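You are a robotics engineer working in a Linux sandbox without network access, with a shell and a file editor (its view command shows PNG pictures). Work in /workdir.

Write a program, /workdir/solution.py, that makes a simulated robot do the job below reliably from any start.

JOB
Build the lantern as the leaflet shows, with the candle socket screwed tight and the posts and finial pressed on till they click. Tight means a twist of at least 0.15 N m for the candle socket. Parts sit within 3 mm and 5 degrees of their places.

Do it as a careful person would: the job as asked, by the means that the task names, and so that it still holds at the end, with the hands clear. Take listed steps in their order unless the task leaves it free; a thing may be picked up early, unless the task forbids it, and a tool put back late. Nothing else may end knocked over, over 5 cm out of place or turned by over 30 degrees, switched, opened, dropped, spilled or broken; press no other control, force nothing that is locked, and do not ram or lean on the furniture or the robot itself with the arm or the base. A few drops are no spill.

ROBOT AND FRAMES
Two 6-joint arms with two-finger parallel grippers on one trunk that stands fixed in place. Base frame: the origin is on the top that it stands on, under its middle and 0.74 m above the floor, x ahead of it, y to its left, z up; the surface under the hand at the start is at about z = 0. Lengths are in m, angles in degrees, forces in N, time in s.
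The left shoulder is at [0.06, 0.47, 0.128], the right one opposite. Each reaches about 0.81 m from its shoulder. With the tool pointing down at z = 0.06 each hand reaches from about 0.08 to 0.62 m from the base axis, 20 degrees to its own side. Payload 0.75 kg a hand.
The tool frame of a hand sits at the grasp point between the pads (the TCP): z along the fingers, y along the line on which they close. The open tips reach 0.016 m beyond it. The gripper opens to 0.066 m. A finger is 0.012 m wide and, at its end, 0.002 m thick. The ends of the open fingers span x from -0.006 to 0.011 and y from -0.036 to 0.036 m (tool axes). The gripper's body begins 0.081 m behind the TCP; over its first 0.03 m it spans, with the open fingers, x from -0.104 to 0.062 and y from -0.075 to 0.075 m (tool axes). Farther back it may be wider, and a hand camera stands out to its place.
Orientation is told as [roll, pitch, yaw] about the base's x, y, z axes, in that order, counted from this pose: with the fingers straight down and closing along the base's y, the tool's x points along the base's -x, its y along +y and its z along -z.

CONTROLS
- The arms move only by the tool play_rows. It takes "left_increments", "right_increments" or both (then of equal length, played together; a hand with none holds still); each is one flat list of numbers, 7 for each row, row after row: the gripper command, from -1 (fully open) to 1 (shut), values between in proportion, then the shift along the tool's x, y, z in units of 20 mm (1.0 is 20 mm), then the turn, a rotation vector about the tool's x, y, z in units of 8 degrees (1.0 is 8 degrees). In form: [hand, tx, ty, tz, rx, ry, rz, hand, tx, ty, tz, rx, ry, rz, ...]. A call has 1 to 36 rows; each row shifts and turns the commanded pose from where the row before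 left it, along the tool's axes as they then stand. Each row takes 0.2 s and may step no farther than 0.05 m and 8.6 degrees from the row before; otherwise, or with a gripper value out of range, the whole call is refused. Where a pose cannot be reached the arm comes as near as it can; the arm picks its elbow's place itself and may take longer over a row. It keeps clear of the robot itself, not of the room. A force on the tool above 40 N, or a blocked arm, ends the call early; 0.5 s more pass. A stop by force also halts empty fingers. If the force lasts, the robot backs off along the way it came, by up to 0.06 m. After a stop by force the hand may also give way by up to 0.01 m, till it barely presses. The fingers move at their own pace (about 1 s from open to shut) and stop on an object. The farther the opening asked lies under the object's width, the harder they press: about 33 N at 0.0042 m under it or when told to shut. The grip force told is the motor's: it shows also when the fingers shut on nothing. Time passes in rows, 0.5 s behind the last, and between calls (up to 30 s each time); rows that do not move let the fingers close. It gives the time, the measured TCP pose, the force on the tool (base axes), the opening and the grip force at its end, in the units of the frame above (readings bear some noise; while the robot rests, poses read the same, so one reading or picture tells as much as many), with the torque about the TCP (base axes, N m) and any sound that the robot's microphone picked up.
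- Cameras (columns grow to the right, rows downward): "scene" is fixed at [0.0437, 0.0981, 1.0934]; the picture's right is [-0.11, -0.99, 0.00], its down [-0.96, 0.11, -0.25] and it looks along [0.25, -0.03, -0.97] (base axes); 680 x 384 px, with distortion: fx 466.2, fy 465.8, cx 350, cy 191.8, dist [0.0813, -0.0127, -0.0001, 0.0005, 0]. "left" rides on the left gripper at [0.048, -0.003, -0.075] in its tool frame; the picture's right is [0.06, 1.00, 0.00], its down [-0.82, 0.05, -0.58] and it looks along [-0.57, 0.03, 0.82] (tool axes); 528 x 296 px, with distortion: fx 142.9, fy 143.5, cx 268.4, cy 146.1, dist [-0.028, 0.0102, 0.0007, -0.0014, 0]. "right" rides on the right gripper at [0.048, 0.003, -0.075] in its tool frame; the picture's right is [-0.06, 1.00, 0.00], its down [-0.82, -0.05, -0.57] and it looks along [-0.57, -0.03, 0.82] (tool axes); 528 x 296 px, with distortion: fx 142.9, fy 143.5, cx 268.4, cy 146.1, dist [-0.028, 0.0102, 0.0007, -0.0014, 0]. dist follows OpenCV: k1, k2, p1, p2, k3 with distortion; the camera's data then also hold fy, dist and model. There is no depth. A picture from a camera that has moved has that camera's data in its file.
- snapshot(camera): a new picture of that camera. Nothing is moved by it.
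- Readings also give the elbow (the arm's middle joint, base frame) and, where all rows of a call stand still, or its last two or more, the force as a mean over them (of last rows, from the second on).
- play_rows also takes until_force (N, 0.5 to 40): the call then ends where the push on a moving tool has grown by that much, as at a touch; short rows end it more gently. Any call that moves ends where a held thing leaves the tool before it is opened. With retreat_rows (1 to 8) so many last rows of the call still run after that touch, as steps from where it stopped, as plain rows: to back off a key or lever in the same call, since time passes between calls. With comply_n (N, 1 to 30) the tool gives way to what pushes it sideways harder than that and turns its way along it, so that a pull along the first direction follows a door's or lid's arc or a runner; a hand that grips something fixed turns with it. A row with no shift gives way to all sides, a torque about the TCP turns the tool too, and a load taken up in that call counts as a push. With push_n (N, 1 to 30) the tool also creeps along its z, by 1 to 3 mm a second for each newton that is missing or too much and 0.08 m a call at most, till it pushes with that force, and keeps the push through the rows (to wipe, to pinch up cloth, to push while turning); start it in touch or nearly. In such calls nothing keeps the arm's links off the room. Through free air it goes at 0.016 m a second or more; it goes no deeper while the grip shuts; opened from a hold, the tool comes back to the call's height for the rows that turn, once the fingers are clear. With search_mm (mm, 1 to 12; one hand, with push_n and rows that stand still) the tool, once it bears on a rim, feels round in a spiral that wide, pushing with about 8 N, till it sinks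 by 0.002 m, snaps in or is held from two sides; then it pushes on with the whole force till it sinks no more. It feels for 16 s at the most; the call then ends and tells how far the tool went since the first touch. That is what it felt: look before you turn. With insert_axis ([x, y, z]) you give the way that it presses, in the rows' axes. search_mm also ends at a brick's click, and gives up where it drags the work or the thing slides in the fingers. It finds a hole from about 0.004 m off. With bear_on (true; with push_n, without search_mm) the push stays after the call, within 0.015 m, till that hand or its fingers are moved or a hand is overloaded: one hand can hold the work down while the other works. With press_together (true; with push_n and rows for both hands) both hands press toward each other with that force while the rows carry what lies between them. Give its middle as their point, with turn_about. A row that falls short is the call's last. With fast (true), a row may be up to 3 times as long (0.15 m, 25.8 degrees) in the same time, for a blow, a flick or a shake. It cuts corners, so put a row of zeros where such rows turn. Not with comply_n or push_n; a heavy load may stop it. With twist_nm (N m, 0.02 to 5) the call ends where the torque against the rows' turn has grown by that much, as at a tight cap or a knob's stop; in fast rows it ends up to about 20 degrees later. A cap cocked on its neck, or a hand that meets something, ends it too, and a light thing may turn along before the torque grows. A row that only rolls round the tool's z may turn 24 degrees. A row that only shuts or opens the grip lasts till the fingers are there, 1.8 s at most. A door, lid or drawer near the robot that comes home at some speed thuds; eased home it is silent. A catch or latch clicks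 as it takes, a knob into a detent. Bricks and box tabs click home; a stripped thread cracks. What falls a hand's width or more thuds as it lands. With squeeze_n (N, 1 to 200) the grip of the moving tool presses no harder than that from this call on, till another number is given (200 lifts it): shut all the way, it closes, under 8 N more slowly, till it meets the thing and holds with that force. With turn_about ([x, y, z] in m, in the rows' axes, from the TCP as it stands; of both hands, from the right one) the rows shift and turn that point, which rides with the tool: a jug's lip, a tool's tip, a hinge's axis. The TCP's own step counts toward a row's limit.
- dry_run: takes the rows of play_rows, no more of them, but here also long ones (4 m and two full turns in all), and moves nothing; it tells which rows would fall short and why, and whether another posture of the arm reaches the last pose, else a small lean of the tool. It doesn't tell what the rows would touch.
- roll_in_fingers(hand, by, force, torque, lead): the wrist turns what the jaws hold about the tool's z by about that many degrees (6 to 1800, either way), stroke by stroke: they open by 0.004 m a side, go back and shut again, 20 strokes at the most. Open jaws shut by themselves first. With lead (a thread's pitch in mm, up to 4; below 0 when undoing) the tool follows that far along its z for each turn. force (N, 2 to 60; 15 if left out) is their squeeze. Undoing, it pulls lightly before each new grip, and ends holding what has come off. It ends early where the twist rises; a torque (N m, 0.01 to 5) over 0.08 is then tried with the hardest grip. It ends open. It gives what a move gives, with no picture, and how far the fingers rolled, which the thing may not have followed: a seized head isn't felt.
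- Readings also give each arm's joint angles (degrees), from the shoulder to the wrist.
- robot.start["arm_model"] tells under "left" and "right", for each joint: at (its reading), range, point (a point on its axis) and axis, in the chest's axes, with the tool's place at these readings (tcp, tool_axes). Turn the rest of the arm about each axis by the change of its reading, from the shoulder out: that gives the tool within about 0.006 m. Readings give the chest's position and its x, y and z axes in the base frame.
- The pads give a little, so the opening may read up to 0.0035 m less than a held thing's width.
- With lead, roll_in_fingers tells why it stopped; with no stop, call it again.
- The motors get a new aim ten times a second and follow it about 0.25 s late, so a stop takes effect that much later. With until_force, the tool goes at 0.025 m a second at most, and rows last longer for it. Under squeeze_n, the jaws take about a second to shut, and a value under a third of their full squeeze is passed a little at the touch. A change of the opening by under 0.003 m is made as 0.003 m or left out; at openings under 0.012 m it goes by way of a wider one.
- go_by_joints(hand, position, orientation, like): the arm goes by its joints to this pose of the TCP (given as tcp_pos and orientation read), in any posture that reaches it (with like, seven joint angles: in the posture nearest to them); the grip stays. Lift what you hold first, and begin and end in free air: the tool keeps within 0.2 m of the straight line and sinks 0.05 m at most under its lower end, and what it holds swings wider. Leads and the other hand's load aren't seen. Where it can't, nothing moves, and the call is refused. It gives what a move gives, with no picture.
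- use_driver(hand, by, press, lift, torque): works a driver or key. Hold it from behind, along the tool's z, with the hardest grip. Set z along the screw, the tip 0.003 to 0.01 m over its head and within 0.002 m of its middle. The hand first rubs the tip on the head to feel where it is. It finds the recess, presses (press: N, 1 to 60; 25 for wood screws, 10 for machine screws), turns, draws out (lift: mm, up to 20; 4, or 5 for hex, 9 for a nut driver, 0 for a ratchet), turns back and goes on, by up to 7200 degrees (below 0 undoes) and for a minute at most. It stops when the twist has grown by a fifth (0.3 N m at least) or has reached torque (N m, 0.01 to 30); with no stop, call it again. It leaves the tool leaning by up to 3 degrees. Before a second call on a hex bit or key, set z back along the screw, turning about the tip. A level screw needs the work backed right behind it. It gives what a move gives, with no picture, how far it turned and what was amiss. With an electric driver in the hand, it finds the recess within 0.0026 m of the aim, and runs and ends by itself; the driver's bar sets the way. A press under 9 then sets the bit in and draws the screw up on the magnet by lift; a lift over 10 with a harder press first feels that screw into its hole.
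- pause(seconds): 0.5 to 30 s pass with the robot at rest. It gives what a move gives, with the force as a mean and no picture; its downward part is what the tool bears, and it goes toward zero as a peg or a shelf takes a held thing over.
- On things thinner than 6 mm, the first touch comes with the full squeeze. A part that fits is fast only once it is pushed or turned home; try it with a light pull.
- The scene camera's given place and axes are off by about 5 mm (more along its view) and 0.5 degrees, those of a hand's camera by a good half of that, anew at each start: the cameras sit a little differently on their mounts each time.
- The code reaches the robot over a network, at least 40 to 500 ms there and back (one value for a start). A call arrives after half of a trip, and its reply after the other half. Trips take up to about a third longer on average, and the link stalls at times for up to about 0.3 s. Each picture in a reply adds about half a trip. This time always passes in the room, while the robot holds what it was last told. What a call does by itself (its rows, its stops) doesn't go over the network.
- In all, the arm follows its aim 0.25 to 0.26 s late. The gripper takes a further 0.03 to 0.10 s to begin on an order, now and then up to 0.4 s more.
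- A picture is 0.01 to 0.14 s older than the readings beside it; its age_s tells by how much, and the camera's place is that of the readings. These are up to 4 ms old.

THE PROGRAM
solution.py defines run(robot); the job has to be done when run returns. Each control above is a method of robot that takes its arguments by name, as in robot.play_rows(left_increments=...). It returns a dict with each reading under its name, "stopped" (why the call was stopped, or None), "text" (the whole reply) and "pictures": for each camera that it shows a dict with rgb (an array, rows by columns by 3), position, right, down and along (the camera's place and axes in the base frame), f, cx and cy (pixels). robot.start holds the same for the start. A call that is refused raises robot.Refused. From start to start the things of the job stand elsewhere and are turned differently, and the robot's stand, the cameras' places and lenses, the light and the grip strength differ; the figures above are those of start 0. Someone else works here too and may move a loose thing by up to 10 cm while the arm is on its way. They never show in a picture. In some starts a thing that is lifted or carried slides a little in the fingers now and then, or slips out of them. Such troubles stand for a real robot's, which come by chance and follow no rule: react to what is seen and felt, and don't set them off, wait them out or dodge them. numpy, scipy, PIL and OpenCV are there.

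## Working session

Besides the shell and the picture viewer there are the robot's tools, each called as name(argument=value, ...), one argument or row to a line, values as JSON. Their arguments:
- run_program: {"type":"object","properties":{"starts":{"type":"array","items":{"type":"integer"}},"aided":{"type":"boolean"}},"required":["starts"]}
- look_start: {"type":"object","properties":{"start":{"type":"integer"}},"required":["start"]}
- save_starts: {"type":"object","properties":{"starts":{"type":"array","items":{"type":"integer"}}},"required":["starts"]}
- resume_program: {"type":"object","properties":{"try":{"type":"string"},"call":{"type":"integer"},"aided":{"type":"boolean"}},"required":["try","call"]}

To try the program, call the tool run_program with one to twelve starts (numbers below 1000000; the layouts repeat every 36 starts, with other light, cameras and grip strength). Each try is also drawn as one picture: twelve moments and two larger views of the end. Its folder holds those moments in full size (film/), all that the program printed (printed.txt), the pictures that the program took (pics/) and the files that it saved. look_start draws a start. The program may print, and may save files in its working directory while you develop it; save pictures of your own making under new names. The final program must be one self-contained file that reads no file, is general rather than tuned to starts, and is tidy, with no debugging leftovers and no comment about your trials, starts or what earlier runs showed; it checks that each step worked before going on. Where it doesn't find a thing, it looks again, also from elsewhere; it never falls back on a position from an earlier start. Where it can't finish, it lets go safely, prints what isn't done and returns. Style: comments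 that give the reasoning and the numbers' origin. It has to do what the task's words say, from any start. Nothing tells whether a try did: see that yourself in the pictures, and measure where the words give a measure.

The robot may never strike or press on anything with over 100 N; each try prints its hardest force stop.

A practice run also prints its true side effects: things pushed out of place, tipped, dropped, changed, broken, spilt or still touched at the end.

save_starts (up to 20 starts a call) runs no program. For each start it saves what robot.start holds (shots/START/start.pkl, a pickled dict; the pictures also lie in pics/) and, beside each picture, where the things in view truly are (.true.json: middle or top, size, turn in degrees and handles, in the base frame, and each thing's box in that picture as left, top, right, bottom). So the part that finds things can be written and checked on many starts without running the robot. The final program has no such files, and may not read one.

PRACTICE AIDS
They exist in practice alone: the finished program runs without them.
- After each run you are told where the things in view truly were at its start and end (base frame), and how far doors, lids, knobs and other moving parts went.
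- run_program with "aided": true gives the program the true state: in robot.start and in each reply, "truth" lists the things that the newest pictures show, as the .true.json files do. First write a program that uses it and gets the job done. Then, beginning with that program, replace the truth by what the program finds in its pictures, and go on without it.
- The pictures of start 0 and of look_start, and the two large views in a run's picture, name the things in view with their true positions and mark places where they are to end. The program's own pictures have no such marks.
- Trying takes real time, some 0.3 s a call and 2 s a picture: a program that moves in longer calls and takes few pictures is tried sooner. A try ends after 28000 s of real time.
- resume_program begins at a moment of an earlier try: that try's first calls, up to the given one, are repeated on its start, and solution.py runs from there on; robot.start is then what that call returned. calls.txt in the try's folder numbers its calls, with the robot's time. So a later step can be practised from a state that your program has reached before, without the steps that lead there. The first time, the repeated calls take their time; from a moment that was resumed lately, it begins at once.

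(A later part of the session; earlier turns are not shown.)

run_program(
  starts=[360,361,362,363,364,365,366,367,368,369,370,371],
)

```text
start 360: the program ran to its end; ended at 978 s after 516 calls; force stops 0; side effects: none; picture: runs/030_start360/film.png
truly, at the start (base frame, m): lantern base middle [0.365, 0.074, 0.026], turned 174.0 degrees; drip dish middle [0.166, 0.119, 0.006], turned -153.0 degrees; lantern candle middle [0.475, 0.24, 0.031], turned 107.0 degrees; blue pane middle [0.268, -0.143, 0.072], turned -72.0 degrees; yellow pane middle [0.354, -0.115, 0.072], turned -72.0 degrees; red pane middle [0.311, -0.129, 0.072], turned -72.0 degrees; green pane middle [0.222, -0.157, 0.072], turned -72.0 degrees; top frame middle [0.434, -0.31, 0.007], turned 18.0 degrees; tin roof middle [0.237, -0.328, 0.04], turned -23.0 degrees; candle socket middle [0.505, 0.381, 0.015], turned 117.0 degrees; grooved post middle [0.292, 0.379, 0.088], turned -75.0 degrees; grooved post middle [0.306, 0.325, 0.088], turned -75.0 degrees; grooved post middle [0.32, 0.271, 0.088], turned -75.0 degrees; grooved post middle [0.335, 0.217, 0.088], turned -75.0 degrees; roof finial middle [0.285, 0.453, 0.013], turned -59.0 degrees; post holder middle [0.313, 0.298, 0.012], turned -75.0 degrees
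truly, at the end (base frame, m): lantern base middle [0.363, 0.076, 0.026], turned 173.0 degrees; yellow pane middle [0.358, 0.021, 0.1], turned -7.0 degrees; red pane middle [0.308, 0.082, 0.1], turned -97.0 degrees; top frame middle [0.364, 0.076, 0.173], turned -7.0 degrees; tin roof middle [0.364, 0.077, 0.209], turned -97.0 degrees; grooved post middle [0.411, 0.015, 0.1], turned 174.0 degrees; grooved post middle [0.315, 0.138, 0.1], turned -97.0 degrees; grooved post middle [0.302, 0.028, 0.1], turned -97.0 degrees; roof finial middle [0.364, 0.077, 0.254], turned 124.0 degrees; glue tin middle [0.64, 0.53, 0.159], turned -90.0 degrees; tack tin middle [0.64, -0.45, 0.146], turned -90.0 degrees; beeswax tin middle [0.64, 0.66, 0.139], turned -90.0 degrees; pane holder middle [0.289, -0.136, 0.017], turned -72.0 degrees; post holder middle [0.312, 0.299, 0.012], turned -75.0 degrees
Done: finding the parts
Done: the drip dish
Done: the socket, screwed tight
Done: the candle
Done: the first post
Done: the second post
Done: the third post
Done: the fourth post
Done: the green and blue panes
Done: the red and yellow panes
Done: the top frame
Done: the roof
Done: the finial
The lantern is built.

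start 361: the program ran to its end; ended at 1141 s after 530 calls; force stops 0; side effects: none; picture: runs/030_start361/film.png
truly, at the start (base frame, m): lantern base middle [0.276, 0.1, 0.026], turned -87.0 degrees; drip dish middle [0.425, 0.052, 0.006], turned -20.0 degrees; lantern candle middle [0.115, 0.146, 0.031], turned -39.0 degrees; blue pane middle [0.329, -0.084, 0.072], turned -72.0 degrees; yellow pane middle [0.415, -0.056, 0.072], turned -72.0 degrees; red pane middle [0.372, -0.07, 0.072], turned -72.0 degrees; green pane middle [0.283, -0.098, 0.072], turned -72.0 degrees; top frame middle [0.394, -0.311, 0.007], turned 130.0 degrees; tin roof middle [0.196, -0.309, 0.04], turned 84.0 degrees; candle socket middle [0.134, 0.332, 0.015], turned 112.0 degrees; grooved post middle [0.346, 0.398, 0.088], turned -86.0 degrees; grooved post middle [0.35, 0.342, 0.088], turned -86.0 degrees; grooved post middle [0.353, 0.286, 0.088], turned -86.0 degrees; grooved post middle [0.357, 0.23, 0.088], turned -86.0 degrees; roof finial middle [0.492, 0.352, 0.013], turned 133.0 degrees; tack tin middle [0.64, -0.45, 0.146], turned -90.0 degrees
truly, at the end (base frame, m): lantern base middle [0.272, 0.105, 0.026], turned -90.0 degrees; yellow pane middle [0.273, 0.05, 0.1], turned 0.0 degrees; red pane middle [0.216, 0.104, 0.1], turned -90.0 degrees; top frame middle [0.272, 0.104, 0.173], turned -90.0 degrees; tin roof middle [0.272, 0.105, 0.209], turned -180.0 degrees; grooved post middle [0.327, 0.05, 0.1], turned -180.0 degrees; grooved post middle [0.217, 0.049, 0.1], turned -179.0 degrees; grooved post middle [0.326, 0.16, 0.1], turned -90.0 degrees; grooved post middle [0.216, 0.159, 0.1], turned -180.0 degrees; roof finial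 middle [0.272, 0.105, 0.254], turned 95.0 degrees; tack tin middle [0.64, -0.45, 0.146], turned -90.0 degrees; post holder middle [0.351, 0.314, 0.012], turned -86.0 degrees
Done: finding the parts
Done: the drip dish
Done: the socket, screwed tight
Done: the candle
Done: the first post
Done: the second post
Done: the third post
Done: the fourth post
Done: the green and blue panes
Done: the red and yellow panes
Done: the top frame
Done: the roof
Done: the finial
The lantern is built.

start 362: the program ran to its end; ended at 1045 s after 483 calls; force stops 0; side effects: none; picture: runs/030_start362/film.png
truly, at the start (base frame, m): lantern base middle [0.183, 0.166, 0.026], turned 35.0 degrees; drip dish middle [0.213, 0.371, 0.006], turned -79.0 degrees; lantern candle middle [0.451, 0.087, 0.031], turned -13.0 degrees; blue pane middle [0.177, -0.124, 0.072], turned -70.0 degrees; yellow pane middle [0.261, -0.093, 0.072], turned -70.0 degrees; red pane middle [0.219, -0.109, 0.072], turned -70.0 degrees; green pane middle [0.132, -0.141, 0.072], turned -70.0 degrees; top frame middle [0.45, -0.3, 0.007], turned -111.0 degrees; tin roof middle [0.195, -0.322, 0.04], turned 138.0 degrees; candle socket middle [0.378, -0.003, 0.015], turned -16.0 degrees; grooved post middle [0.364, 0.352, 0.088], turned -95.0 degrees; grooved post middle [0.359, 0.296, 0.088], turned -95.0 degrees; grooved post middle [0.354, 0.24, 0.088], turned -95.0 degrees; grooved post middle [0.35, 0.184, 0.088], turned -95.0 degrees; roof finial middle [0.454, 0.336, 0.013], turned 156.0 degrees; post holder middle [0.357, 0.268, 0.012], turned -95.0 degrees
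truly, at the end (base frame, m): lantern base middle [0.182, 0.167, 0.026], turned 34.0 degrees; top frame middle [0.182, 0.168, 0.173], turned -56.0 degrees; tin roof middle [0.181, 0.167, 0.209], turned -56.0 degrees; roof finial middle [0.181, 0.167, 0.254], turned 146.0 degrees; tack tin middle [0.64, -0.45, 0.146], turned -90.0 degrees
Done: finding the parts
Done: the drip dish
Done: the socket, screwed tight
Done: the candle
Done: the first post
Done: the second post
Done: the third post
Done: the fourth post
  the blue pane is not where it was
Done: the green and blue panes
Done: the red and yellow panes
Done: the top frame
Done: the roof
Done: the finial
The lantern is built.

start 363: the program ran to its end; ended at 998 s after 441 calls; force stops 0; side effects: none; picture: runs/030_start363/film.png
truly, at the start (base frame, m): lantern base middle [0.236, 0.179, 0.026], turned -143.0 degrees; drip dish middle [0.458, 0.213, 0.006], turned 100.0 degrees; lantern candle middle [0.169, 0.612, 0.031], turned -101.0 degrees; blue pane middle [0.272, -0.033, 0.072], turned -76.0 degrees; yellow pane middle [0.359, -0.012, 0.072], turned -76.0 degrees; red pane middle [0.315, -0.022, 0.072], turned -76.0 degrees; green pane middle [0.225, -0.044, 0.072], turned -76.0 degrees; top frame middle [0.417, -0.224, 0.007], turned -28.0 degrees; tin roof middle [0.095, -0.216, 0.04], turned 97.0 degrees; candle socket middle [0.275, 0.489, 0.015], turned -158.0 degrees; grooved post middle [0.444, 0.469, 0.088], turned -101.0 degrees; grooved post middle [0.433, 0.414, 0.088], turned -101.0 degrees; grooved post middle [0.423, 0.359, 0.088], turned -101.0 degrees; grooved post middle [0.412, 0.304, 0.088], turned -101.0 degrees; roof finial middle [0.176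, 0.335, 0.013], turned 92.0 degrees; tack tin middle [0.64, -0.35, 0.146], turned -90.0 degrees
truly, at the end (base frame, m): lantern base middle [0.235, 0.18, 0.026], turned -143.0 degrees; yellow pane middle [0.269, 0.137, 0.1], turned -143.0 degrees; red pane middle [0.192, 0.146, 0.1], turned -53.0 degrees; top frame middle [0.236, 0.18, 0.173], turned 37.0 degrees; tin roof middle [0.236, 0.179, 0.209], turned 126.0 degrees; grooved post middle [0.158, 0.191, 0.1], turned -143.0 degrees; grooved post middle [0.225, 0.103, 0.1], turned -143.0 degrees; grooved post middle [0.312, 0.17, 0.1], turned -143.0 degrees; roof finial middle [0.236, 0.179, 0.254], turned 51.0 degrees; glue tin middle [0.64, 0.63, 0.159], turned -90.0 degrees; post holder middle [0.427, 0.387, 0.012], turned -101.0 degrees; tack tin middle [0.64, -0.35, 0.146], turned -90.0 degrees
Done: finding the parts
Done: the drip dish
Done: the socket, screwed tight
Done: the candle
Done: the first post
Done: the second post
Done: the third post
Done: the fourth post
Done: the green and blue panes
Done: the red and yellow panes
Done: the top frame
Done: the roof
Done: the finial
The lantern is built.

start 364: the program ran to its end; ended at 1285 s after 539 calls; force stops 0; side effects: none; picture: runs/030_start364/film.png
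truly, at the start (base frame, m): lantern base middle [0.224, 0.013, 0.026], turned -88.0 degrees; drip dish middle [0.417, 0.097, 0.006], turned 156.0 degrees; lantern candle middle [0.086, 0.266, 0.031], turned 78.0 degrees; blue pane middle [0.29, -0.164, 0.072], turned -123.0 degrees; yellow pane middle [0.365, -0.213, 0.072], turned -123.0 degrees; red pane middle [0.327, -0.188, 0.072], turned -123.0 degrees; green pane middle [0.249, -0.138, 0.072], turned -123.0 degrees; top frame middle [0.416, -0.372, 0.007], turned -18.0 degrees; tin roof middle [0.018, -0.258, 0.04], turned -155.0 degrees; candle socket middle [0.359, 0.345, 0.015], turned 45.0 degrees; grooved post middle [0.214, 0.321, 0.088], turned -67.0 degrees; grooved post middle [0.235, 0.269, 0.088], turned -67.0 degrees; grooved post middle [0.257, 0.217, 0.088], turned -67.0 degrees; grooved post middle [0.279, 0.166, 0.088], turned -67.0 degrees; roof finial middle [0.068, 0.103, 0.013], turned -143.0 degrees; pane holder middle [0.307, -0.175, 0.017], turned -123.0 degrees
truly, at the end (base frame, m): lantern base middle [0.222, 0.016, 0.026], turned -89.0 degrees; yellow pane middle [0.224, -0.039, 0.1], turned -179.0 degrees; red pane middle [0.168, 0.016, 0.1], turned -90.0 degrees; top frame middle [0.223, 0.016, 0.173], turned 91.0 degrees; tin roof middle [0.224, 0.015, 0.209], turned -89.0 degrees; grooved post middle [0.167, 0.07, 0.1], turned -89.0 degrees; grooved post middle [0.168, -0.04, 0.1], turned -88.0 degrees; grooved post middle [0.278, -0.039, 0.1], turned -89.0 degrees; roof finial middle [0.224, 0.015, 0.254], turned 45.0 degrees; tack tin middle [0.59, -0.5, 0.146], turned -90.0 degrees; pane holder middle [0.306, -0.175, 0.017], turned -123.0 degrees
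Done: finding the parts
Done: the drip dish
  the socket is not where it was
Done: the socket, screwed tight
Done: the candle
Done: the first post
Done: the second post
Done: the third post
Done: the fourth post
Done: the green and blue panes
Done: the red and yellow panes
Done: the top frame
Done: the roof
Done: the finial
The lantern is built.

start 365: the program ran to its end; ended at 1074 s after 489 calls; force stops 0; side effects: none; picture: runs/030_start365/film.png
truly, at the start (base frame, m): lantern base middle [0.346, 0.062, 0.026], turned -100.0 degrees; drip dish middle [0.09, 0.207, 0.006], turned 69.0 degrees; lantern candle middle [0.487, 0.268, 0.031], turned 64.0 degrees; blue pane middle [0.288, -0.112, 0.072], turned -92.0 degrees; yellow pane middle [0.378, -0.116, 0.072], turned -92.0 degrees; red pane middle [0.333, -0.114, 0.072], turned -92.0 degrees; green pane middle [0.24, -0.11, 0.072], turned -92.0 degrees; top frame middle [0.446, -0.398, 0.007], turned 147.0 degrees; tin roof middle [0.141, -0.274, 0.04], turned 77.0 degrees; candle socket middle [0.451, 0.21, 0.015], turned 71.0 degrees; grooved post middle [0.38, 0.418, 0.088], turned -105.0 degrees; grooved post middle [0.365, 0.364, 0.088], turned -105.0 degrees; grooved post middle [0.351, 0.31, 0.088], turned -105.0 degrees; grooved post middle [0.336, 0.256, 0.088], turned -105.0 degrees; roof finial middle [0.183, 0.394, 0.013], turned 2.0 degrees; pane holder middle [0.309, -0.113, 0.017], turned -92.0 degrees
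truly, at the end (base frame, m): lantern base middle [0.344, 0.064, 0.026], turned -101.0 degrees; blue pane middle [0.356, 0.118, 0.1], turned -11.0 degrees; red pane middle [0.333, 0.01, 0.1], turned -11.0 degrees; green pane middle [0.29, 0.074, 0.1], turned -101.0 degrees; top frame middle [0.344, 0.064, 0.173], turned 168.0 degrees; tin roof middle [0.345, 0.065, 0.209], turned -12.0 degrees; grooved post middle [0.279, 0.021, 0.1], turned 169.0 degrees; grooved post middle [0.387, 0.0, 0.1], turned -101.0 degrees; grooved post middle [0.301, 0.129, 0.1], turned -101.0 degrees; roof finial middle [0.118, 0.35, 0.013], turned -22.0 degrees; tack tin middle [0.64, -0.45, 0.146], turned -90.0 degrees; post holder middle [0.357, 0.337, 0.012], turned -104.0 degrees
Done: finding the parts
Done: the drip dish
Done: the socket, screwed tight
Done: the candle
Done: the first post
Done: the second post
Done: the third post
Done: the fourth post
Done: the green and blue panes
  the rack is not where it was
Done: the red and yellow panes
Done: the top frame
Done: the roof
  the finial is not where it was
  no grip takes the finial to its place
  no grip takes the finial to its place
  no grip takes the finial to its place
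  no grip takes the finial to its place
  no grip takes the finial to its place
  no grip takes the finial to its place
Not done: the finial

start 366: the program ran to its end; ended at 1091 s after 474 calls; force stops 0; side effects: none; picture: runs/030_start366/film.png
truly, at the start (base frame, m): lantern base middle [0.337, 0.153, 0.026], turned 93.0 degrees; drip dish middle [0.365, 0.291, 0.006], turned -8.0 degrees; lantern candle middle [0.155, 0.171, 0.031], turned -89.0 degrees; blue pane middle [0.153, -0.029, 0.072], turned -81.0 degrees; yellow pane middle [0.242, -0.015, 0.072], turned -81.0 degrees; red pane middle [0.198, -0.022, 0.072], turned -81.0 degrees; green pane middle [0.106, -0.037, 0.072], turned -81.0 degrees; top frame middle [0.456, -0.283, 0.007], turned -162.0 degrees; tin roof middle [0.184, -0.271, 0.04], turned -123.0 degrees; candle socket middle [0.199, 0.087, 0.015], turned -75.0 degrees; grooved post middle [0.257, 0.524, 0.088], turned -95.0 degrees; grooved post middle [0.252, 0.468, 0.088], turned -95.0 degrees; grooved post middle [0.247, 0.412, 0.088], turned -95.0 degrees; grooved post middle [0.242, 0.357, 0.088], turned -95.0 degrees; roof finial middle [0.211, 0.23, 0.013], turned -71.0 degrees; tack tin middle [0.64, -0.35, 0.146], turned -90.0 degrees
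truly, at the end (base frame, m): lantern base middle [0.336, 0.154, 0.026], turned 93.0 degrees; yellow pane middle [0.339, 0.099, 0.1], turned 2.0 degrees; red pane middle [0.281, 0.15, 0.1], turned -87.0 degrees; top frame middle [0.337, 0.153, 0.173], turned -177.0 degrees; tin roof middle [0.337, 0.152, 0.209], turned 2.0 degrees; grooved post middle [0.278, 0.207, 0.1], turned -177.0 degrees; grooved post middle [0.393, 0.101, 0.1], turned -177.0 degrees; grooved post middle [0.283, 0.097, 0.1], turned -177.0 degrees; roof finial middle [0.337, 0.152, 0.254], turned 129.0 degrees; post holder middle [0.248, 0.44, 0.012], turned -95.0 degrees; tack tin middle [0.64, -0.35, 0.146], turned -90.0 degrees; glue tin middle [0.64, 0.63, 0.159], turned -90.0 degrees
Done: finding the parts
Done: the drip dish
Done: the socket, screwed tight
Done: the candle
Done: the first post
Done: the second post
Done: the third post
Done: the fourth post
Done: the green and blue panes
Done: the red and yellow panes
Done: the top frame
Done: the roof
Done: the finial
The lantern is built.

start 367: the program ran to its end; ended at 189 s after 59 calls; force stops 0; side effects: none; picture: runs/030_start367/film.png
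truly, at the start (base frame, m): lantern base middle [0.122, 0.179, 0.026], turned 118.0 degrees; drip dish middle [0.262, 0.605, 0.006], turned 75.0 degrees; lantern candle middle [0.103, 0.331, 0.031], turned -4.0 degrees; blue pane middle [0.156, -0.094, 0.072], turned -91.0 degrees; yellow pane middle [0.246, -0.096, 0.072], turned -91.0 degrees; red pane middle [0.201, -0.095, 0.072], turned -91.0 degrees; green pane middle [0.108, -0.094, 0.072], turned -91.0 degrees; top frame middle [0.387, -0.238, 0.007], turned -88.0 degrees; tin roof middle [0.14, -0.287, 0.04], turned 49.0 degrees; candle socket middle [0.37, 0.303, 0.015], turned 48.0 degrees; grooved post middle [0.295, 0.454, 0.088], turned -90.0 degrees; grooved post middle [0.295, 0.398, 0.088], turned -90.0 degrees; grooved post middle [0.295, 0.342, 0.088], turned -90.0 degrees; grooved post middle [0.295, 0.286, 0.088], turned -90.0 degrees; roof finial middle [0.407, 0.414, 0.013], turned -111.0 degrees; tack tin middle [0.59, -0.4, 0.146], turned -90.0 degrees
truly, at the end (base frame, m): lantern base middle [0.122, 0.179, 0.026], turned 118.0 degrees; drip dish middle [0.262, 0.605, 0.006], turned 75.0 degrees; lantern candle middle [0.103, 0.331, 0.031], turned -4.0 degrees; blue pane middle [0.156, -0.094, 0.072], turned -91.0 degrees; yellow pane middle [0.246, -0.096, 0.072], turned -91.0 degrees; red pane middle [0.201, -0.095, 0.072], turned -91.0 degrees; green pane middle [0.108, -0.094, 0.072], turned -91.0 degrees; top frame middle [0.387, -0.238, 0.007], turned -88.0 degrees; tin roof middle [0.14, -0.287, 0.04], turned 49.0 degrees; candle socket middle [0.37, 0.303, 0.015], turned 48.0 degrees; grooved post middle [0.295, 0.454, 0.088], turned -90.0 degrees; grooved post middle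 [0.295, 0.398, 0.088], turned -90.0 degrees; grooved post middle [0.295, 0.342, 0.088], turned -90.0 degrees; grooved post middle [0.295, 0.286, 0.088], turned -90.0 degrees; roof finial middle [0.407, 0.414, 0.013], turned -111.0 degrees; tack tin middle [0.59, -0.4, 0.146], turned -90.0 degrees
Done: finding the parts
  no grip takes the dish to its place
  no grip takes the dish to its place
  no grip takes the dish to its place
  no grip takes the dish to its place
  no grip takes the dish to its place
  no grip takes the dish to its place
  no grip takes the dish to its place
Not done: the drip dish; the socket, screwed tight; the candle; the first post; the second post; the third post; the fourth post; the green and blue panes; the red and yellow panes; the top frame; the roof; the finial

start 368: the program ran to its end; ended at 1123 s after 463 calls; force stops 0; side effects: none; picture: runs/030_start368/film.png
truly, at the start (base frame, m): lantern base middle [0.207, 0.091, 0.026], turned 103.0 degrees; drip dish middle [0.455, 0.366, 0.006], turned -17.0 degrees; lantern candle middle [0.228, 0.223, 0.031], turned -176.0 degrees; blue pane middle [0.32, -0.131, 0.072], turned -105.0 degrees; yellow pane middle [0.407, -0.154, 0.072], turned -105.0 degrees; red pane middle [0.363, -0.142, 0.072], turned -105.0 degrees; green pane middle [0.273, -0.118, 0.072], turned -105.0 degrees; top frame middle [0.442, -0.394, 0.007], turned -81.0 degrees; tin roof middle [0.161, -0.308, 0.04], turned 64.0 degrees; candle socket middle [0.423, 0.206, 0.015], turned 62.0 degrees; grooved post middle [0.336, 0.428, 0.088], turned -92.0 degrees; grooved post middle [0.334, 0.372, 0.088], turned -92.0 degrees; grooved post middle [0.332, 0.316, 0.088],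 turned -92.0 degrees; grooved post middle [0.33, 0.26, 0.088], turned -92.0 degrees; roof finial middle [0.189, 0.281, 0.013], turned -108.0 degrees; pane holder middle [0.34, -0.136, 0.017], turned -105.0 degrees
truly, at the end (base frame, m): lantern base middle [0.206, 0.093, 0.026], turned 103.0 degrees; yellow pane middle [0.219, 0.04, 0.1], turned -167.0 degrees; red pane middle [0.152, 0.082, 0.1], turned -77.0 degrees; top frame middle [0.207, 0.093, 0.173], turned -77.0 degrees; tin roof middle [0.207, 0.093, 0.209], turned 13.0 degrees; grooved post middle [0.272, 0.052, 0.1], turned -167.0 degrees; grooved post middle [0.165, 0.027, 0.1], turned -167.0 degrees; grooved post middle [0.14, 0.134, 0.1], turned -167.0 degrees; roof finial middle [0.207, 0.093, 0.254], turned 135.0 degrees; post holder middle [0.33, 0.344, 0.012], turned -92.0 degrees; tack tin middle [0.64, -0.45, 0.146], turned -90.0 degrees; glue tin middle [0.64, 0.53, 0.159], turned -90.0 degrees; beeswax tin middle [0.64, 0.66, 0.139], turned -90.0 degrees; pane holder middle [0.339, -0.137, 0.017], turned -106.0 degrees
Done: finding the parts
Done: the drip dish
Done: the socket, screwed tight
Done: the candle
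Done: the first post
Done: the second post
  a move was cut short: stopped in row 5 (left hand): the held thing left the tool; the commanded pose is now the measured one
Done: the third post
Done: the fourth post
Done: the green and blue panes
Done: the red and yellow panes
Done: the top frame
Done: the roof
Done: the finial
The lantern is built.

start 369: the program ran to its end; ended at 1022 s after 440 calls; force stops 0; side effects: none; picture: runs/030_start369/film.png
truly, at the start (base frame, m): lantern base middle [0.245, 0.059, 0.026], turned -98.0 degrees; drip dish middle [0.095, 0.099, 0.006], turned 51.0 degrees; lantern candle middle [0.445, 0.12, 0.031], turned -107.0 degrees; blue pane middle [0.259, -0.105, 0.072], turned -90.0 degrees; yellow pane middle [0.349, -0.105, 0.072], turned -90.0 degrees; red pane middle [0.304, -0.105, 0.072], turned -90.0 degrees; green pane middle [0.211, -0.105, 0.072], turned -90.0 degrees; top frame middle [0.407, -0.338, 0.007], turned 36.0 degrees; tin roof middle [0.087, -0.189, 0.04], turned 171.0 degrees; candle socket middle [0.186, 0.309, 0.015], turned -165.0 degrees; grooved post middle [0.405, 0.355, 0.088], turned -90.0 degrees; grooved post middle [0.405, 0.299, 0.088], turned -90.0 degrees; grooved post middle [0.405, 0.243, 0.088], turned -90.0 degrees; grooved post middle [0.405, 0.187, 0.088], turned -90.0 degrees; roof finial middle [0.229, 0.24, 0.013], turned 12.0 degrees; post holder middle [0.405, 0.271, 0.012], turned -90.0 degrees
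truly, at the end (base frame, m): lantern base middle [0.244, 0.06, 0.026], turned -98.0 degrees; yellow pane middle [0.237, 0.006, 0.1], turned -8.0 degrees; red pane middle [0.189, 0.069, 0.1], turned -98.0 degrees; top frame middle [0.245, 0.061, 0.173], turned 172.0 degrees; tin roof middle [0.245, 0.061, 0.209], turned 171.0 degrees; grooved post middle [0.291, -0.002, 0.1], turned 173.0 degrees; grooved post middle [0.182, 0.013, 0.1], turned 172.0 degrees; grooved post middle [0.306, 0.107, 0.1], turned 172.0 degrees; grooved post middle [0.197, 0.122, 0.1], turned 172.0 degrees; roof finial middle [0.245, 0.061, 0.254], turned 113.0 degrees; tack tin middle [0.64, -0.45, 0.146], turned -90.0 degrees
Done: finding the parts
Done: the drip dish
Done: the socket, screwed tight
Done: the candle
Done: the first post
Done: the second post
Done: the third post
Done: the fourth post
Done: the green and blue panes
Done: the red and yellow panes
Done: the top frame
Done: the roof
Done: the finial
The lantern is built.

start 370: the program ran to its end; ended at 1074 s after 474 calls; force stops 0; side effects: none; picture: runs/030_start370/film.png
truly, at the start (base frame, m): lantern base middle [0.153, 0.23, 0.026], turned 53.0 degrees; drip dish middle [0.23, 0.459, 0.006], turned 144.0 degrees; lantern candle middle [0.476, 0.239, 0.031], turned -47.0 degrees; blue pane middle [0.197, 0.015, 0.072], turned -77.0 degrees; yellow pane middle [0.285, 0.035, 0.072], turned -77.0 degrees; red pane middle [0.241, 0.025, 0.072], turned -77.0 degrees; green pane middle [0.15, 0.004, 0.072], turned -77.0 degrees; top frame middle [0.426, -0.022, 0.007], turned -99.0 degrees; tin roof middle [0.118, -0.204, 0.04], turned -174.0 degrees; candle socket middle [0.466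, 0.317, 0.015], turned 162.0 degrees; grooved post middle [0.325, 0.546, 0.088], turned -92.0 degrees; grooved post middle [0.323, 0.49, 0.088], turned -92.0 degrees; grooved post middle [0.321, 0.434, 0.088], turned -92.0 degrees; grooved post middle [0.319, 0.379, 0.088], turned -92.0 degrees; roof finial middle [0.49, 0.478, 0.013], turned -134.0 degrees; tack tin middle [0.64, -0.35, 0.146], turned -90.0 degrees
truly, at the end (base frame, m): lantern base middle [0.151, 0.231, 0.026], turned 53.0 degrees; yellow pane middle [0.118, 0.187, 0.1], turned -37.0 degrees; top frame middle [0.152, 0.23, 0.173], turned -127.0 degrees; tin roof middle [0.153, 0.23, 0.209], turned -127.0 degrees; grooved post middle [0.162, 0.154, 0.1], turned -127.0 degrees; grooved post middle [0.074, 0.22, 0.1], turned 144.0 degrees; roof finial middle [0.153, 0.23, 0.254], turned 118.0 degrees; post holder middle [0.32, 0.462, 0.012], turned -92.0 degrees; tack tin middle [0.64, -0.35, 0.146], turned -90.0 degrees
Done: finding the parts
Done: the drip dish
Done: the socket, screwed tight
Done: the candle
Done: the first post
Done: the second post
Done: the third post
Done: the fourth post
  the blue pane is not where it was
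Done: the green and blue panes
Done: the red and yellow panes
Done: the top frame
Done: the roof
Done: the finial
The lantern is built.

start 371: the program ran to its end; ended at 1015 s after 471 calls; force stops 0; side effects: none; picture: runs/030_start371/film.png
truly, at the start (base frame, m): lantern base middle [0.179, 0.058, 0.026], turned 4.0 degrees; drip dish middle [0.377, 0.516, 0.006], turned 171.0 degrees; lantern candle middle [0.394, 0.022, 0.031], turned -50.0 degrees; blue pane middle [0.142, -0.099, 0.072], turned -89.0 degrees; yellow pane middle [0.232, -0.098, 0.072], turned -89.0 degrees; red pane middle [0.187, -0.098, 0.072], turned -89.0 degrees; green pane middle [0.094, -0.1, 0.072], turned -89.0 degrees; top frame middle [0.41, -0.382, 0.007], turned 83.0 degrees; tin roof middle [0.213, -0.269, 0.04], turned 13.0 degrees; candle socket middle [0.319, -0.076, 0.015], turned -100.0 degrees; grooved post middle [0.299, 0.398, 0.088], turned -98.0 degrees; grooved post middle [0.291, 0.343, 0.088], turned -98.0 degrees; grooved post middle [0.283, 0.287, 0.088], turned -98.0 degrees; grooved post middle [0.275, 0.232, 0.088], turned -98.0 degrees; roof finial middle [0.13, 0.197, 0.013], turned 157.0 degrees; post holder middle [0.287, 0.315, 0.012], turned -98.0 degrees
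truly, at the end (base frame, m): lantern base middle [0.178, 0.058, 0.026], turned 5.0 degrees; yellow pane middle [0.182, 0.003, 0.1], turned -175.0 degrees; red pane middle [0.123, 0.052, 0.1], turned -85.0 degrees; top frame middle [0.179, 0.057, 0.173], turned -175.0 degrees; tin roof middle [0.18, 0.056, 0.209], turned 5.0 degrees; grooved post middle [0.237, 0.007, 0.1], turned -175.0 degrees; grooved post middle [0.127, -0.002, 0.1], turned -175.0 degrees; grooved post middle [0.118, 0.108, 0.1], turned -175.0 degrees; roof finial middle [0.18, 0.056, 0.254], turned 169.0 degrees; glue tin middle [0.64, 0.53, 0.159], turned -90.0 degrees; tack tin middle [0.64, -0.45, 0.146], turned -90.0 degrees; beeswax tin middle [0.64, 0.66, 0.139], turned -90.0 degrees
Done: finding the parts
  the dish is not between the fingers, which shut to 0 mm
Done: the drip dish
Done: the socket, screwed tight
Done: the candle
Done: the first post
Done: the second post
Done: the third post
Done: the fourth post
Done: the green and blue panes
Done: the red and yellow panes
Done: the top frame
Done: the roof
Done: the finial
The lantern is built.
```

View /workdir/runs/030_start367/film.png

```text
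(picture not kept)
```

```bash
cd /workdir; ls runs/030_start367 runs/030_start367/pics | head -80; cat src/dev.py | head -190
```

```text
runs/030_start367:
calls.txt
film
film.png
pics
printed.txt
solution.py

runs/030_start367/pics:
000_left.json
000_left.png
000_right.json
000_right.png
000_scene.json
000_scene.png
004_scene.json
004_scene.png
009_left.json
009_left.png
012_left.json
012_left.png
014_left.json
014_left.png
019_right.json
019_right.png
021_right.json
021_right.png
026_left.json
026_left.png
030_right.json
030_right.png
033_right.json
033_right.png
039_left.json
039_left.png
042_left.json
042_left.png
045_left.json
045_left.png
047_left.json
047_left.png
050_scene.json
050_scene.png
052_left.json
052_left.png
053_left.json
053_left.png
056_scene.json
056_scene.png
058_left.json
058_left.png
061_left.json
061_left.png
062_scene.json
062_scene.png
063_scene.json
063_scene.png
064_scene.json
064_scene.png
065_scene.json
065_scene.png
066_scene.json
066_scene.png
067_scene.json
067_scene.png
068_scene.json
068_scene.png
069_scene.json
069_scene.png
070_scene.json
070_scene.png
071_scene.json
071_scene.png
072_scene.json
072_scene.png
073_scene.json
073_scene.png
074_scene.json
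074_scene.png
# ======== DEV HOOKS ========
import pickle, os, time, json, builtins, traceback
SHORT={'lantern base':'base','drip dish':'dish','lantern candle':'candle','candle socket':'socket','roof finial':'finial','tin roof':'roof','top frame':'frame','post holder':'holder','pane holder':'rack','grooved post':'post'}
DEV=dict(n=0,k=0,truth=None,t=0,known={})
np.set_printoptions(linewidth=200,suppress=True,precision=1)
INRUN='/runs/' in os.getcwd()
def print(*a,**k):
    k.pop('flush',None)
    if INRUN:
        with open('log.txt','a') as f: builtins.print(*a,file=f,**k)
    else: builtins.print(*a,**k)
def note(*a):
    print(*a)
    if INRUN:
        with open('notes.txt','a') as f: builtins.print('t%.0f #%d k%d'%(DEV['t'],DEV['n'],DEV['k']),*a,file=f)
class Cap(BaseException): pass
class Spy:
    def __init__(s,robot): s.r=robot;s.start=robot.start;s.Refused=robot.Refused
    def __getattr__(s,name):
        def f(**k):
            DEV['n']+=1
            if DEV['t']>DEV.get('cap',1e9): raise Cap()
            r=getattr(s.r,name)(**k)
            if 'truth' in r: DEV['truth']=r['truth']
            if name!='snapshot':
                DEV['t']=r['time']
                h=k.get('hand') or ('left' if 'left_increments' in k else 'right')
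                o={a:(np.round(b,2).tolist() if isinstance(b,list) else b) for a,b in k.items() if 'incre' not in a and a!='hand'}
                extra={a:b for a,b in r.items() if not any(t in a for t in('tcp_pos','orientation','force','torque','width','joint','elbow','chest','text','time','truth','pictures','stopped','stops so'))}
                line='  #%d t%.0f %s r%d %s F%s w%.1f %s %s'%(DEV['n'],r['time'],h[0],len(k.get(h+'_increments',[]))//7,o or '',np.round(r.get(h+'_mean force',r[h+'_contact_force'])).astype(int),r[h+'_width']*1e3,(r['stopped'] or '').split(';')[0].replace('stopped in ','').replace('the ',''),extra or '')
                if 'twist_nm' in k: line+=' Mz %.2f'%r[h+'_ft_torque'][2]
                hard=(r['stopped'] and not ('asked' in r['stopped'])) or extra.keys()-{'heard'} or (r.get('heard') and 'snap' not in str(r.get('heard')))
                (note if hard else print)(line)
                with open('texts.txt','a') as t: t.write('#%d %s\n%s\n'%(DEV['n'],name,r['text']))
            return r
        return f
def state_of(job):
    w=job.world;nm=lambda p:p if p is None or isinstance(p,str) else '@'+p.name
    return dict(state=w.state.copy(),spread=w.spread.copy(),bodies={k:(nm(b.parent),b.local,b.fast) for k,b in w.bodies.items()},joints=dict(w.joints),width=dict(w.width),
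      arms={k:dict(getattr(job.arms,k)) for k in('aim','opening')},n=DEV['n'],k=DEV['k'],sides=job.sides,confirmed={b.name:v for b,v in job.eyes.confirmed.items()})
def restore(job,S):
    w=job.world;w.state,w.spread=S['state'].copy(),S['spread'].copy();w.joints.update(S['joints']);w.width.update(S['width'])
    for k,(p,l,f) in S['bodies'].items(): b=w.bodies[k];b.parent=w.bodies[p[1:]] if p and p[0]=='@' else p;b.local=l;b.fast=f
    for k,v in S['arms'].items(): getattr(job.arms,k).update(v)
    job.sides=S['sides'];job.eyes.confirmed={w.bodies[k]:S['confirmed'][k] if isinstance(S['confirmed'],dict) else 0 for k in S['confirmed']}
    DEV['n'],DEV['k']=S['n'],S['k']
def wrap(cls,name):
    def deco(g):
        f=getattr(cls,name);setattr(cls,name,lambda self,*a,**k:g(f,self,*a,**k))
    return deco
def twist_txt(a,b): return '[%.1f %.1f %.1f]mm [%.1f %.1f %.1f]d'%(*(a[:3,3]-b[:3,3])/MM,*spin_of(a[:3,:3]@b[:3,:3].T)/DEG)
lean=lambda T:int(round(np.arccos(np.clip(-T[2,2],-1,1))/DEG*(1 if T[2,0]<=1e-6 else -1)))
def truths():
    T=DEV['truth'] or [];return list(T.values()) if isinstance(T,dict) else T
def short_of(t): return SHORT.get(t['name'],t['name'])
MID=dict(base=26,dish=6,socket=19.5,candle=30.5,post=63.5,frame=6.5,roof=39.5,finial=17,holder=12,rack=17)
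def centre(w,b): return carry(w.pose(b),[0,0,MID.get(b.name.split()[0],64)*MM])
def truth_of(w,b):
    c=[t for t in truths() if short_of(t)==b.name.rstrip(' 1234')]
    return min(c,key=lambda t:np.linalg.norm(t['centre']-centre(w,b))) if c else None
def err_txt(job,b):
    w=job.world
    if not b.known or not job.base.known: return ''
    t=truth_of(w,b)
    if t is None: return ''
    if b.name!='base':
        e=centre(w,b)-t['centre'];B=DEV['known'].get('base')
        if B is not None and np.linalg.norm(B-t['centre'])<.4: e=e-(centre(w,job.base)-B)
    else: DEV['known']['base']=np.array(t['centre']);e=centre(w,b)-t['centre']
    return 'E[%.1f %.1f %.1f]'%tuple(e/MM)
INJ={2001:{'candle':'tilt','finial':'mid'},2002:{'post1':'mid','frame':'rise'},2003:{'candle':'tilt','post3':'mid'},2004:{'post2':'mid','roof':'mid'},
 2005:{'candle':'mid','post4':'mid'},2006:{'socket':'mid','frame':'mid'},2007:{'dish':'mid','post1':'rise','finial':'rise'},2008:{'candle':'tilt','yellow':'rise','finial':'table'}}
for _s in range(3000,3100):
    _r=np.random.default_rng(_s);INJ[_s]={'post%d'%(k+1):str(_r.choice(['fly2','fly3','fly4','fly5','fly6'])) for k in range(4)};INJ[_s].update(green=str(_r.choice(['rise','fly1'])),blue=str(_r.choice(['rise','fly1','fly2'])))
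if INRUN:
  @wrap(Eyes,'snapshot')
  def _(f,self,camera):
    data=self.arms.call('snapshot',camera=camera)
    if data.get('heard') or DEV['k']==0: note('snapshot keys',list(data),data.get('heard'),data['text'][-200:] if DEV['k'] else '')
    picture=Picture(camera,data['pictures'][camera])
    if camera in HANDS: self.world.read_joints(camera,solve(camera,picture.given@inverse(self.world.seat[camera])))
    DEV['k']+=1;os.makedirs('looks',exist_ok=True)
    pickle.dump((camera,data['pictures'][camera],state_of(DEV['job']),data.get('truth')),open('looks/%03d.pkl'%DEV['k'],'wb'))
    for t in truths():
        n=short_of(t)
        if n in('base','holder','rack'):
            old=DEV['known'].get(n+'_');DEV['known'][n+'_']=(np.array(t['centre']),t['yaw'])
            if old and (np.linalg.norm(old[0]-t['centre'])>.0035 or abs(old[1]-t['yaw'])>2.5): note('   TRUE MOVE',n,(t['centre']-old[0])/MM,t['yaw']-old[1])
    return picture
  @wrap(Eyes,'look')
  def _(f,self,hands,*bodies,**k):
    w=self.world;k0=DEV['k'];before={b:(b.local.copy()) for b in bodies if b is not None and b.local is not None}
    r=f(self,hands,*bodies,**k)
    print('  look%d %s'%(k0+1,''.join(h[0] for h in hands)),' '.join('%s:%.2f(%.1f %.1fd)%s'%(b.name.replace(' pane','').replace(' ',''),v,miss(before[b],b.local)[0]/MM,miss(before[b],b.local)[1]/DEG,err_txt(DEV['job'],b)) for b,v in r.items() if b in before and v is not None and b.local is not None))
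    for n in range(k0+1,DEV['k']+1): pickle.dump(state_of(DEV['job']),open('looks/%03d_after.pkl'%n,'wb'))
    return r
  @wrap(Search,'place')
  def _(f,self,area,*a,**k):
    t=time.process_time();r=f(self,area,*a,**k);b=self.body;T=truth_of(self.world,b) if r else None
    e=np.linalg.norm((centre(self.world,b)-T['centre'])[:2])/MM if T else -1
    (note if (e>32 and r) or (r and DEV.get('step') and self.picture.camera=='scene') else print)('  search',b.name,self.picture.camera,'k%d'%DEV['k'],r,'m%.2f'%(self.merit(1) if r else 0),'err %.0f'%e,'%.0fs'%(time.process_time()-t))
    return r
  @wrap(Eyes,'find')
  def _(f,self,body): print(' FIND',body.name);return f(self,body)
  for _n in('travel','slide'):
    @wrap(Arms,_n)
    def _(f,self,hand,tool,*a,**k):
        n0=DEV['n'];r=f(self,hand,tool,*a,**k)
        if DEV['n']>n0: print('     err',twist_txt(self.world.pose(hand),tool))
        return r
  @wrap(Arms,'sink')
  def _(f,self,*a):
    r=f(self,*a);(note if r>5.5*MM else print)('   short %.1f'%(r/MM));return r
  @wrap(Job,'take')
  def _(f,self,part,how,plan):
    if part in self.eyes.upset: note('   RETAKE',part.name,'on',part.parent and part.parent.name,'tilt %.0f z %.0f'%(np.arccos(self.world.pose(part)[2,2])/DEG,centre(self.world,part)[2]/MM),err_txt(self,part))
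    print('TAKE',part.name,plan.hand,'lean',lean(self.world.pose(part)@plan.grip),'cost %.1f'%plan.cost);f(self,part,how,plan)
    me=int(os.getcwd().split('start')[-1].split('_')[0]);todo=INJ.get(me,{});where=todo.pop(part.name.split()[0]+(str(1+sum(p.fast for p in self.posts)) if part in self.posts else ''),None)
    if where:
        w,a,h=self.world,self.arms,plan.hand;P=w.pose(part);low=self.eyes.marks(part)[:,2].min();note('INJECT',part.name,where)
        if where.startswith('fly'):
            way=unit((w.pose(self.base)-P)[:3,3]*(1,1,0))*(.07 if part in self.posts else .025)+.04*UP
            aims=a.line(h,pose(way)@w.pose(h),12*MM);k=min(int(where[3])-1,len(aims)-1);aims=aims[:k+2]
            a.opening[h]=np.array([0]*k+[how.width+16*MM]*(len(aims)-k))
            try: a.play(h,aims)
            finally: a.opening[h]=how.width+16*MM
            a.slide(h,raised(w.pose(h),.02));a.grip(h,0)
            raise Trouble('a move was cut short: the held thing left the tool (injected)')
        if where in('mid','tilt'):
            way=(w.pose(self.base)-P)[:3,3]*(1,1,0);way=unit(way)*min(.3*np.linalg.norm(way),.07)
            try: a.travel(h,pose(way+.02*UP)@w.pose(h)@pose(axes=turn(1,(30 if where=='tilt' else 0)*DEG)))
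            except Trouble as e: note('inj',e)
        elif where!='rise':
            spot=carry(w.pose(self.base),(.05,.012,.036+.03)) if where=='base' else min(free_spots(w,part),key=lambda s:np.linalg.norm(s-P[:3,3]))+.055*UP
            if where=='base': spot=min((carry(w.pose(self.base)@pose(axes=turn(2,q)),(.05,.012,.036+.03)) for q in SQUARE),key=lambda s:np.linalg.norm(s-SHOULDER[h]))
            c=self.eyes.marks(part).mean(0);a.travel(h,pose(spot-(c[0],c[1],low))@w.pose(h))
        a.grip(h,min(how.width+8*MM,OPEN));a.grip(h,0)
        raise Trouble('a move was cut short: the held thing left the tool (injected)')
  @wrap(Job,'set_down')
  def _(f,self,part,how,carrier,place):
    (print if carrier else note)('SET',part.name,'on',carrier and carrier.name,'lean',lean(self.world.pose(carrier)@place@inverse(part.local)));return f(self,part,how,carrier,place)
  @wrap(Job,'astray')
  def _(f,self,part,carrier,place):
    r=f(self,part,carrier,place)
    if r!=DEV.get('ast') and (DEV.get('ast') is None or abs(r-DEV['ast'])>1e-5): print('   astray %.1f'%(r/MM),twist_txt(self.world.pose(part),self.world.pose(carrier)@place)) if r<.05 else 0
    DEV['ast']=r;return r
  @wrap(Job,'slid')
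  def _(f,self,part,how,goal):
    d=twist_txt(inverse(part.local),self.held[1]);r=f(self,part,how,goal)
    if r: note('   SLID',part.name,d)
    return r
  @wrap(Job,'lower')
  def _(f,self,part,*a):
    r=f(self,part,*a)
    if not r: note('   NOT IN',part.name)
    return r
  @wrap(Job,'centre_roof')
  def _(f,self,hand):
    a=self.world.pose(hand);n=DEV['n'];f(self,hand);w=self.world
    note('   CENTRE',(w.pose(self.roof)-w.pose(self.base))[:2,3]/MM,err_txt(self,self.roof),'moved',(w.pose(hand)-a)[:3,3]/MM,DEV['n']-n-2)
  @wrap(Job,'sweep')
  def _(f,self): r=f(self);print('SWEEP',r[0],r[2]/DEG);return r
  @wrap(Job,'recover')
  def _(f,self,trouble,regrip):
    note('TROUBLE',trouble,'regrip' if regrip else '')
    if not isinstance(trouble,Trouble): note('BUG',''.join(traceback.format_exception(trouble)))
    return f(self,trouble,regrip)
  def run(robot):
    robot=Spy(robot);first=0;me=os.getcwd().split('start')[-1].split('_')[0]
    R=json.load(open('/workdir/resume.json')) if os.path.exists('/workdir/resume.json') and robot.start['time']>0 else None
    if R: robot.start=pickle.load(open('/workdir/runs/%s/start.pkl'%R[0],'rb'))
    job=DEV['job']=Job(robot)
    if R: restore(job,pickle.load(open('/workdir/runs/%s/cp_%d.pkl'%tuple(R),'rb')));first=R[1]+1
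    pickle.dump(dict(robot.start),open('start.pkl','wb'))
    try:
      for i,(name,step) in list(enumerate(job.steps()))[first:]:
        DEV['step']=i
        if 3000<=int(me)<3100 and i in(1,2,3,8,9,10,11,12): continue
        DEV['cap']=600 if 3000<=int(me)<3100 else 1700
        if not job.attempt(step): note('GAVE UP',name);builtins.print('GAVE UP',name);break
        pickle.dump(state_of(job),open('cp_%d.pkl'%i,'wb'));note('== %d'%i,name,'cpu %.0f'%time.process_time())
        if os.path.exists('/workdir/STOP'): break
      job.finish()
    except Cap: note('CAP');DEV['cap']=1e9
    except Exception: note('CRASH',traceback.format_exc());builtins.print('CRASH')
    job.eyes.snapshot('scene')
```

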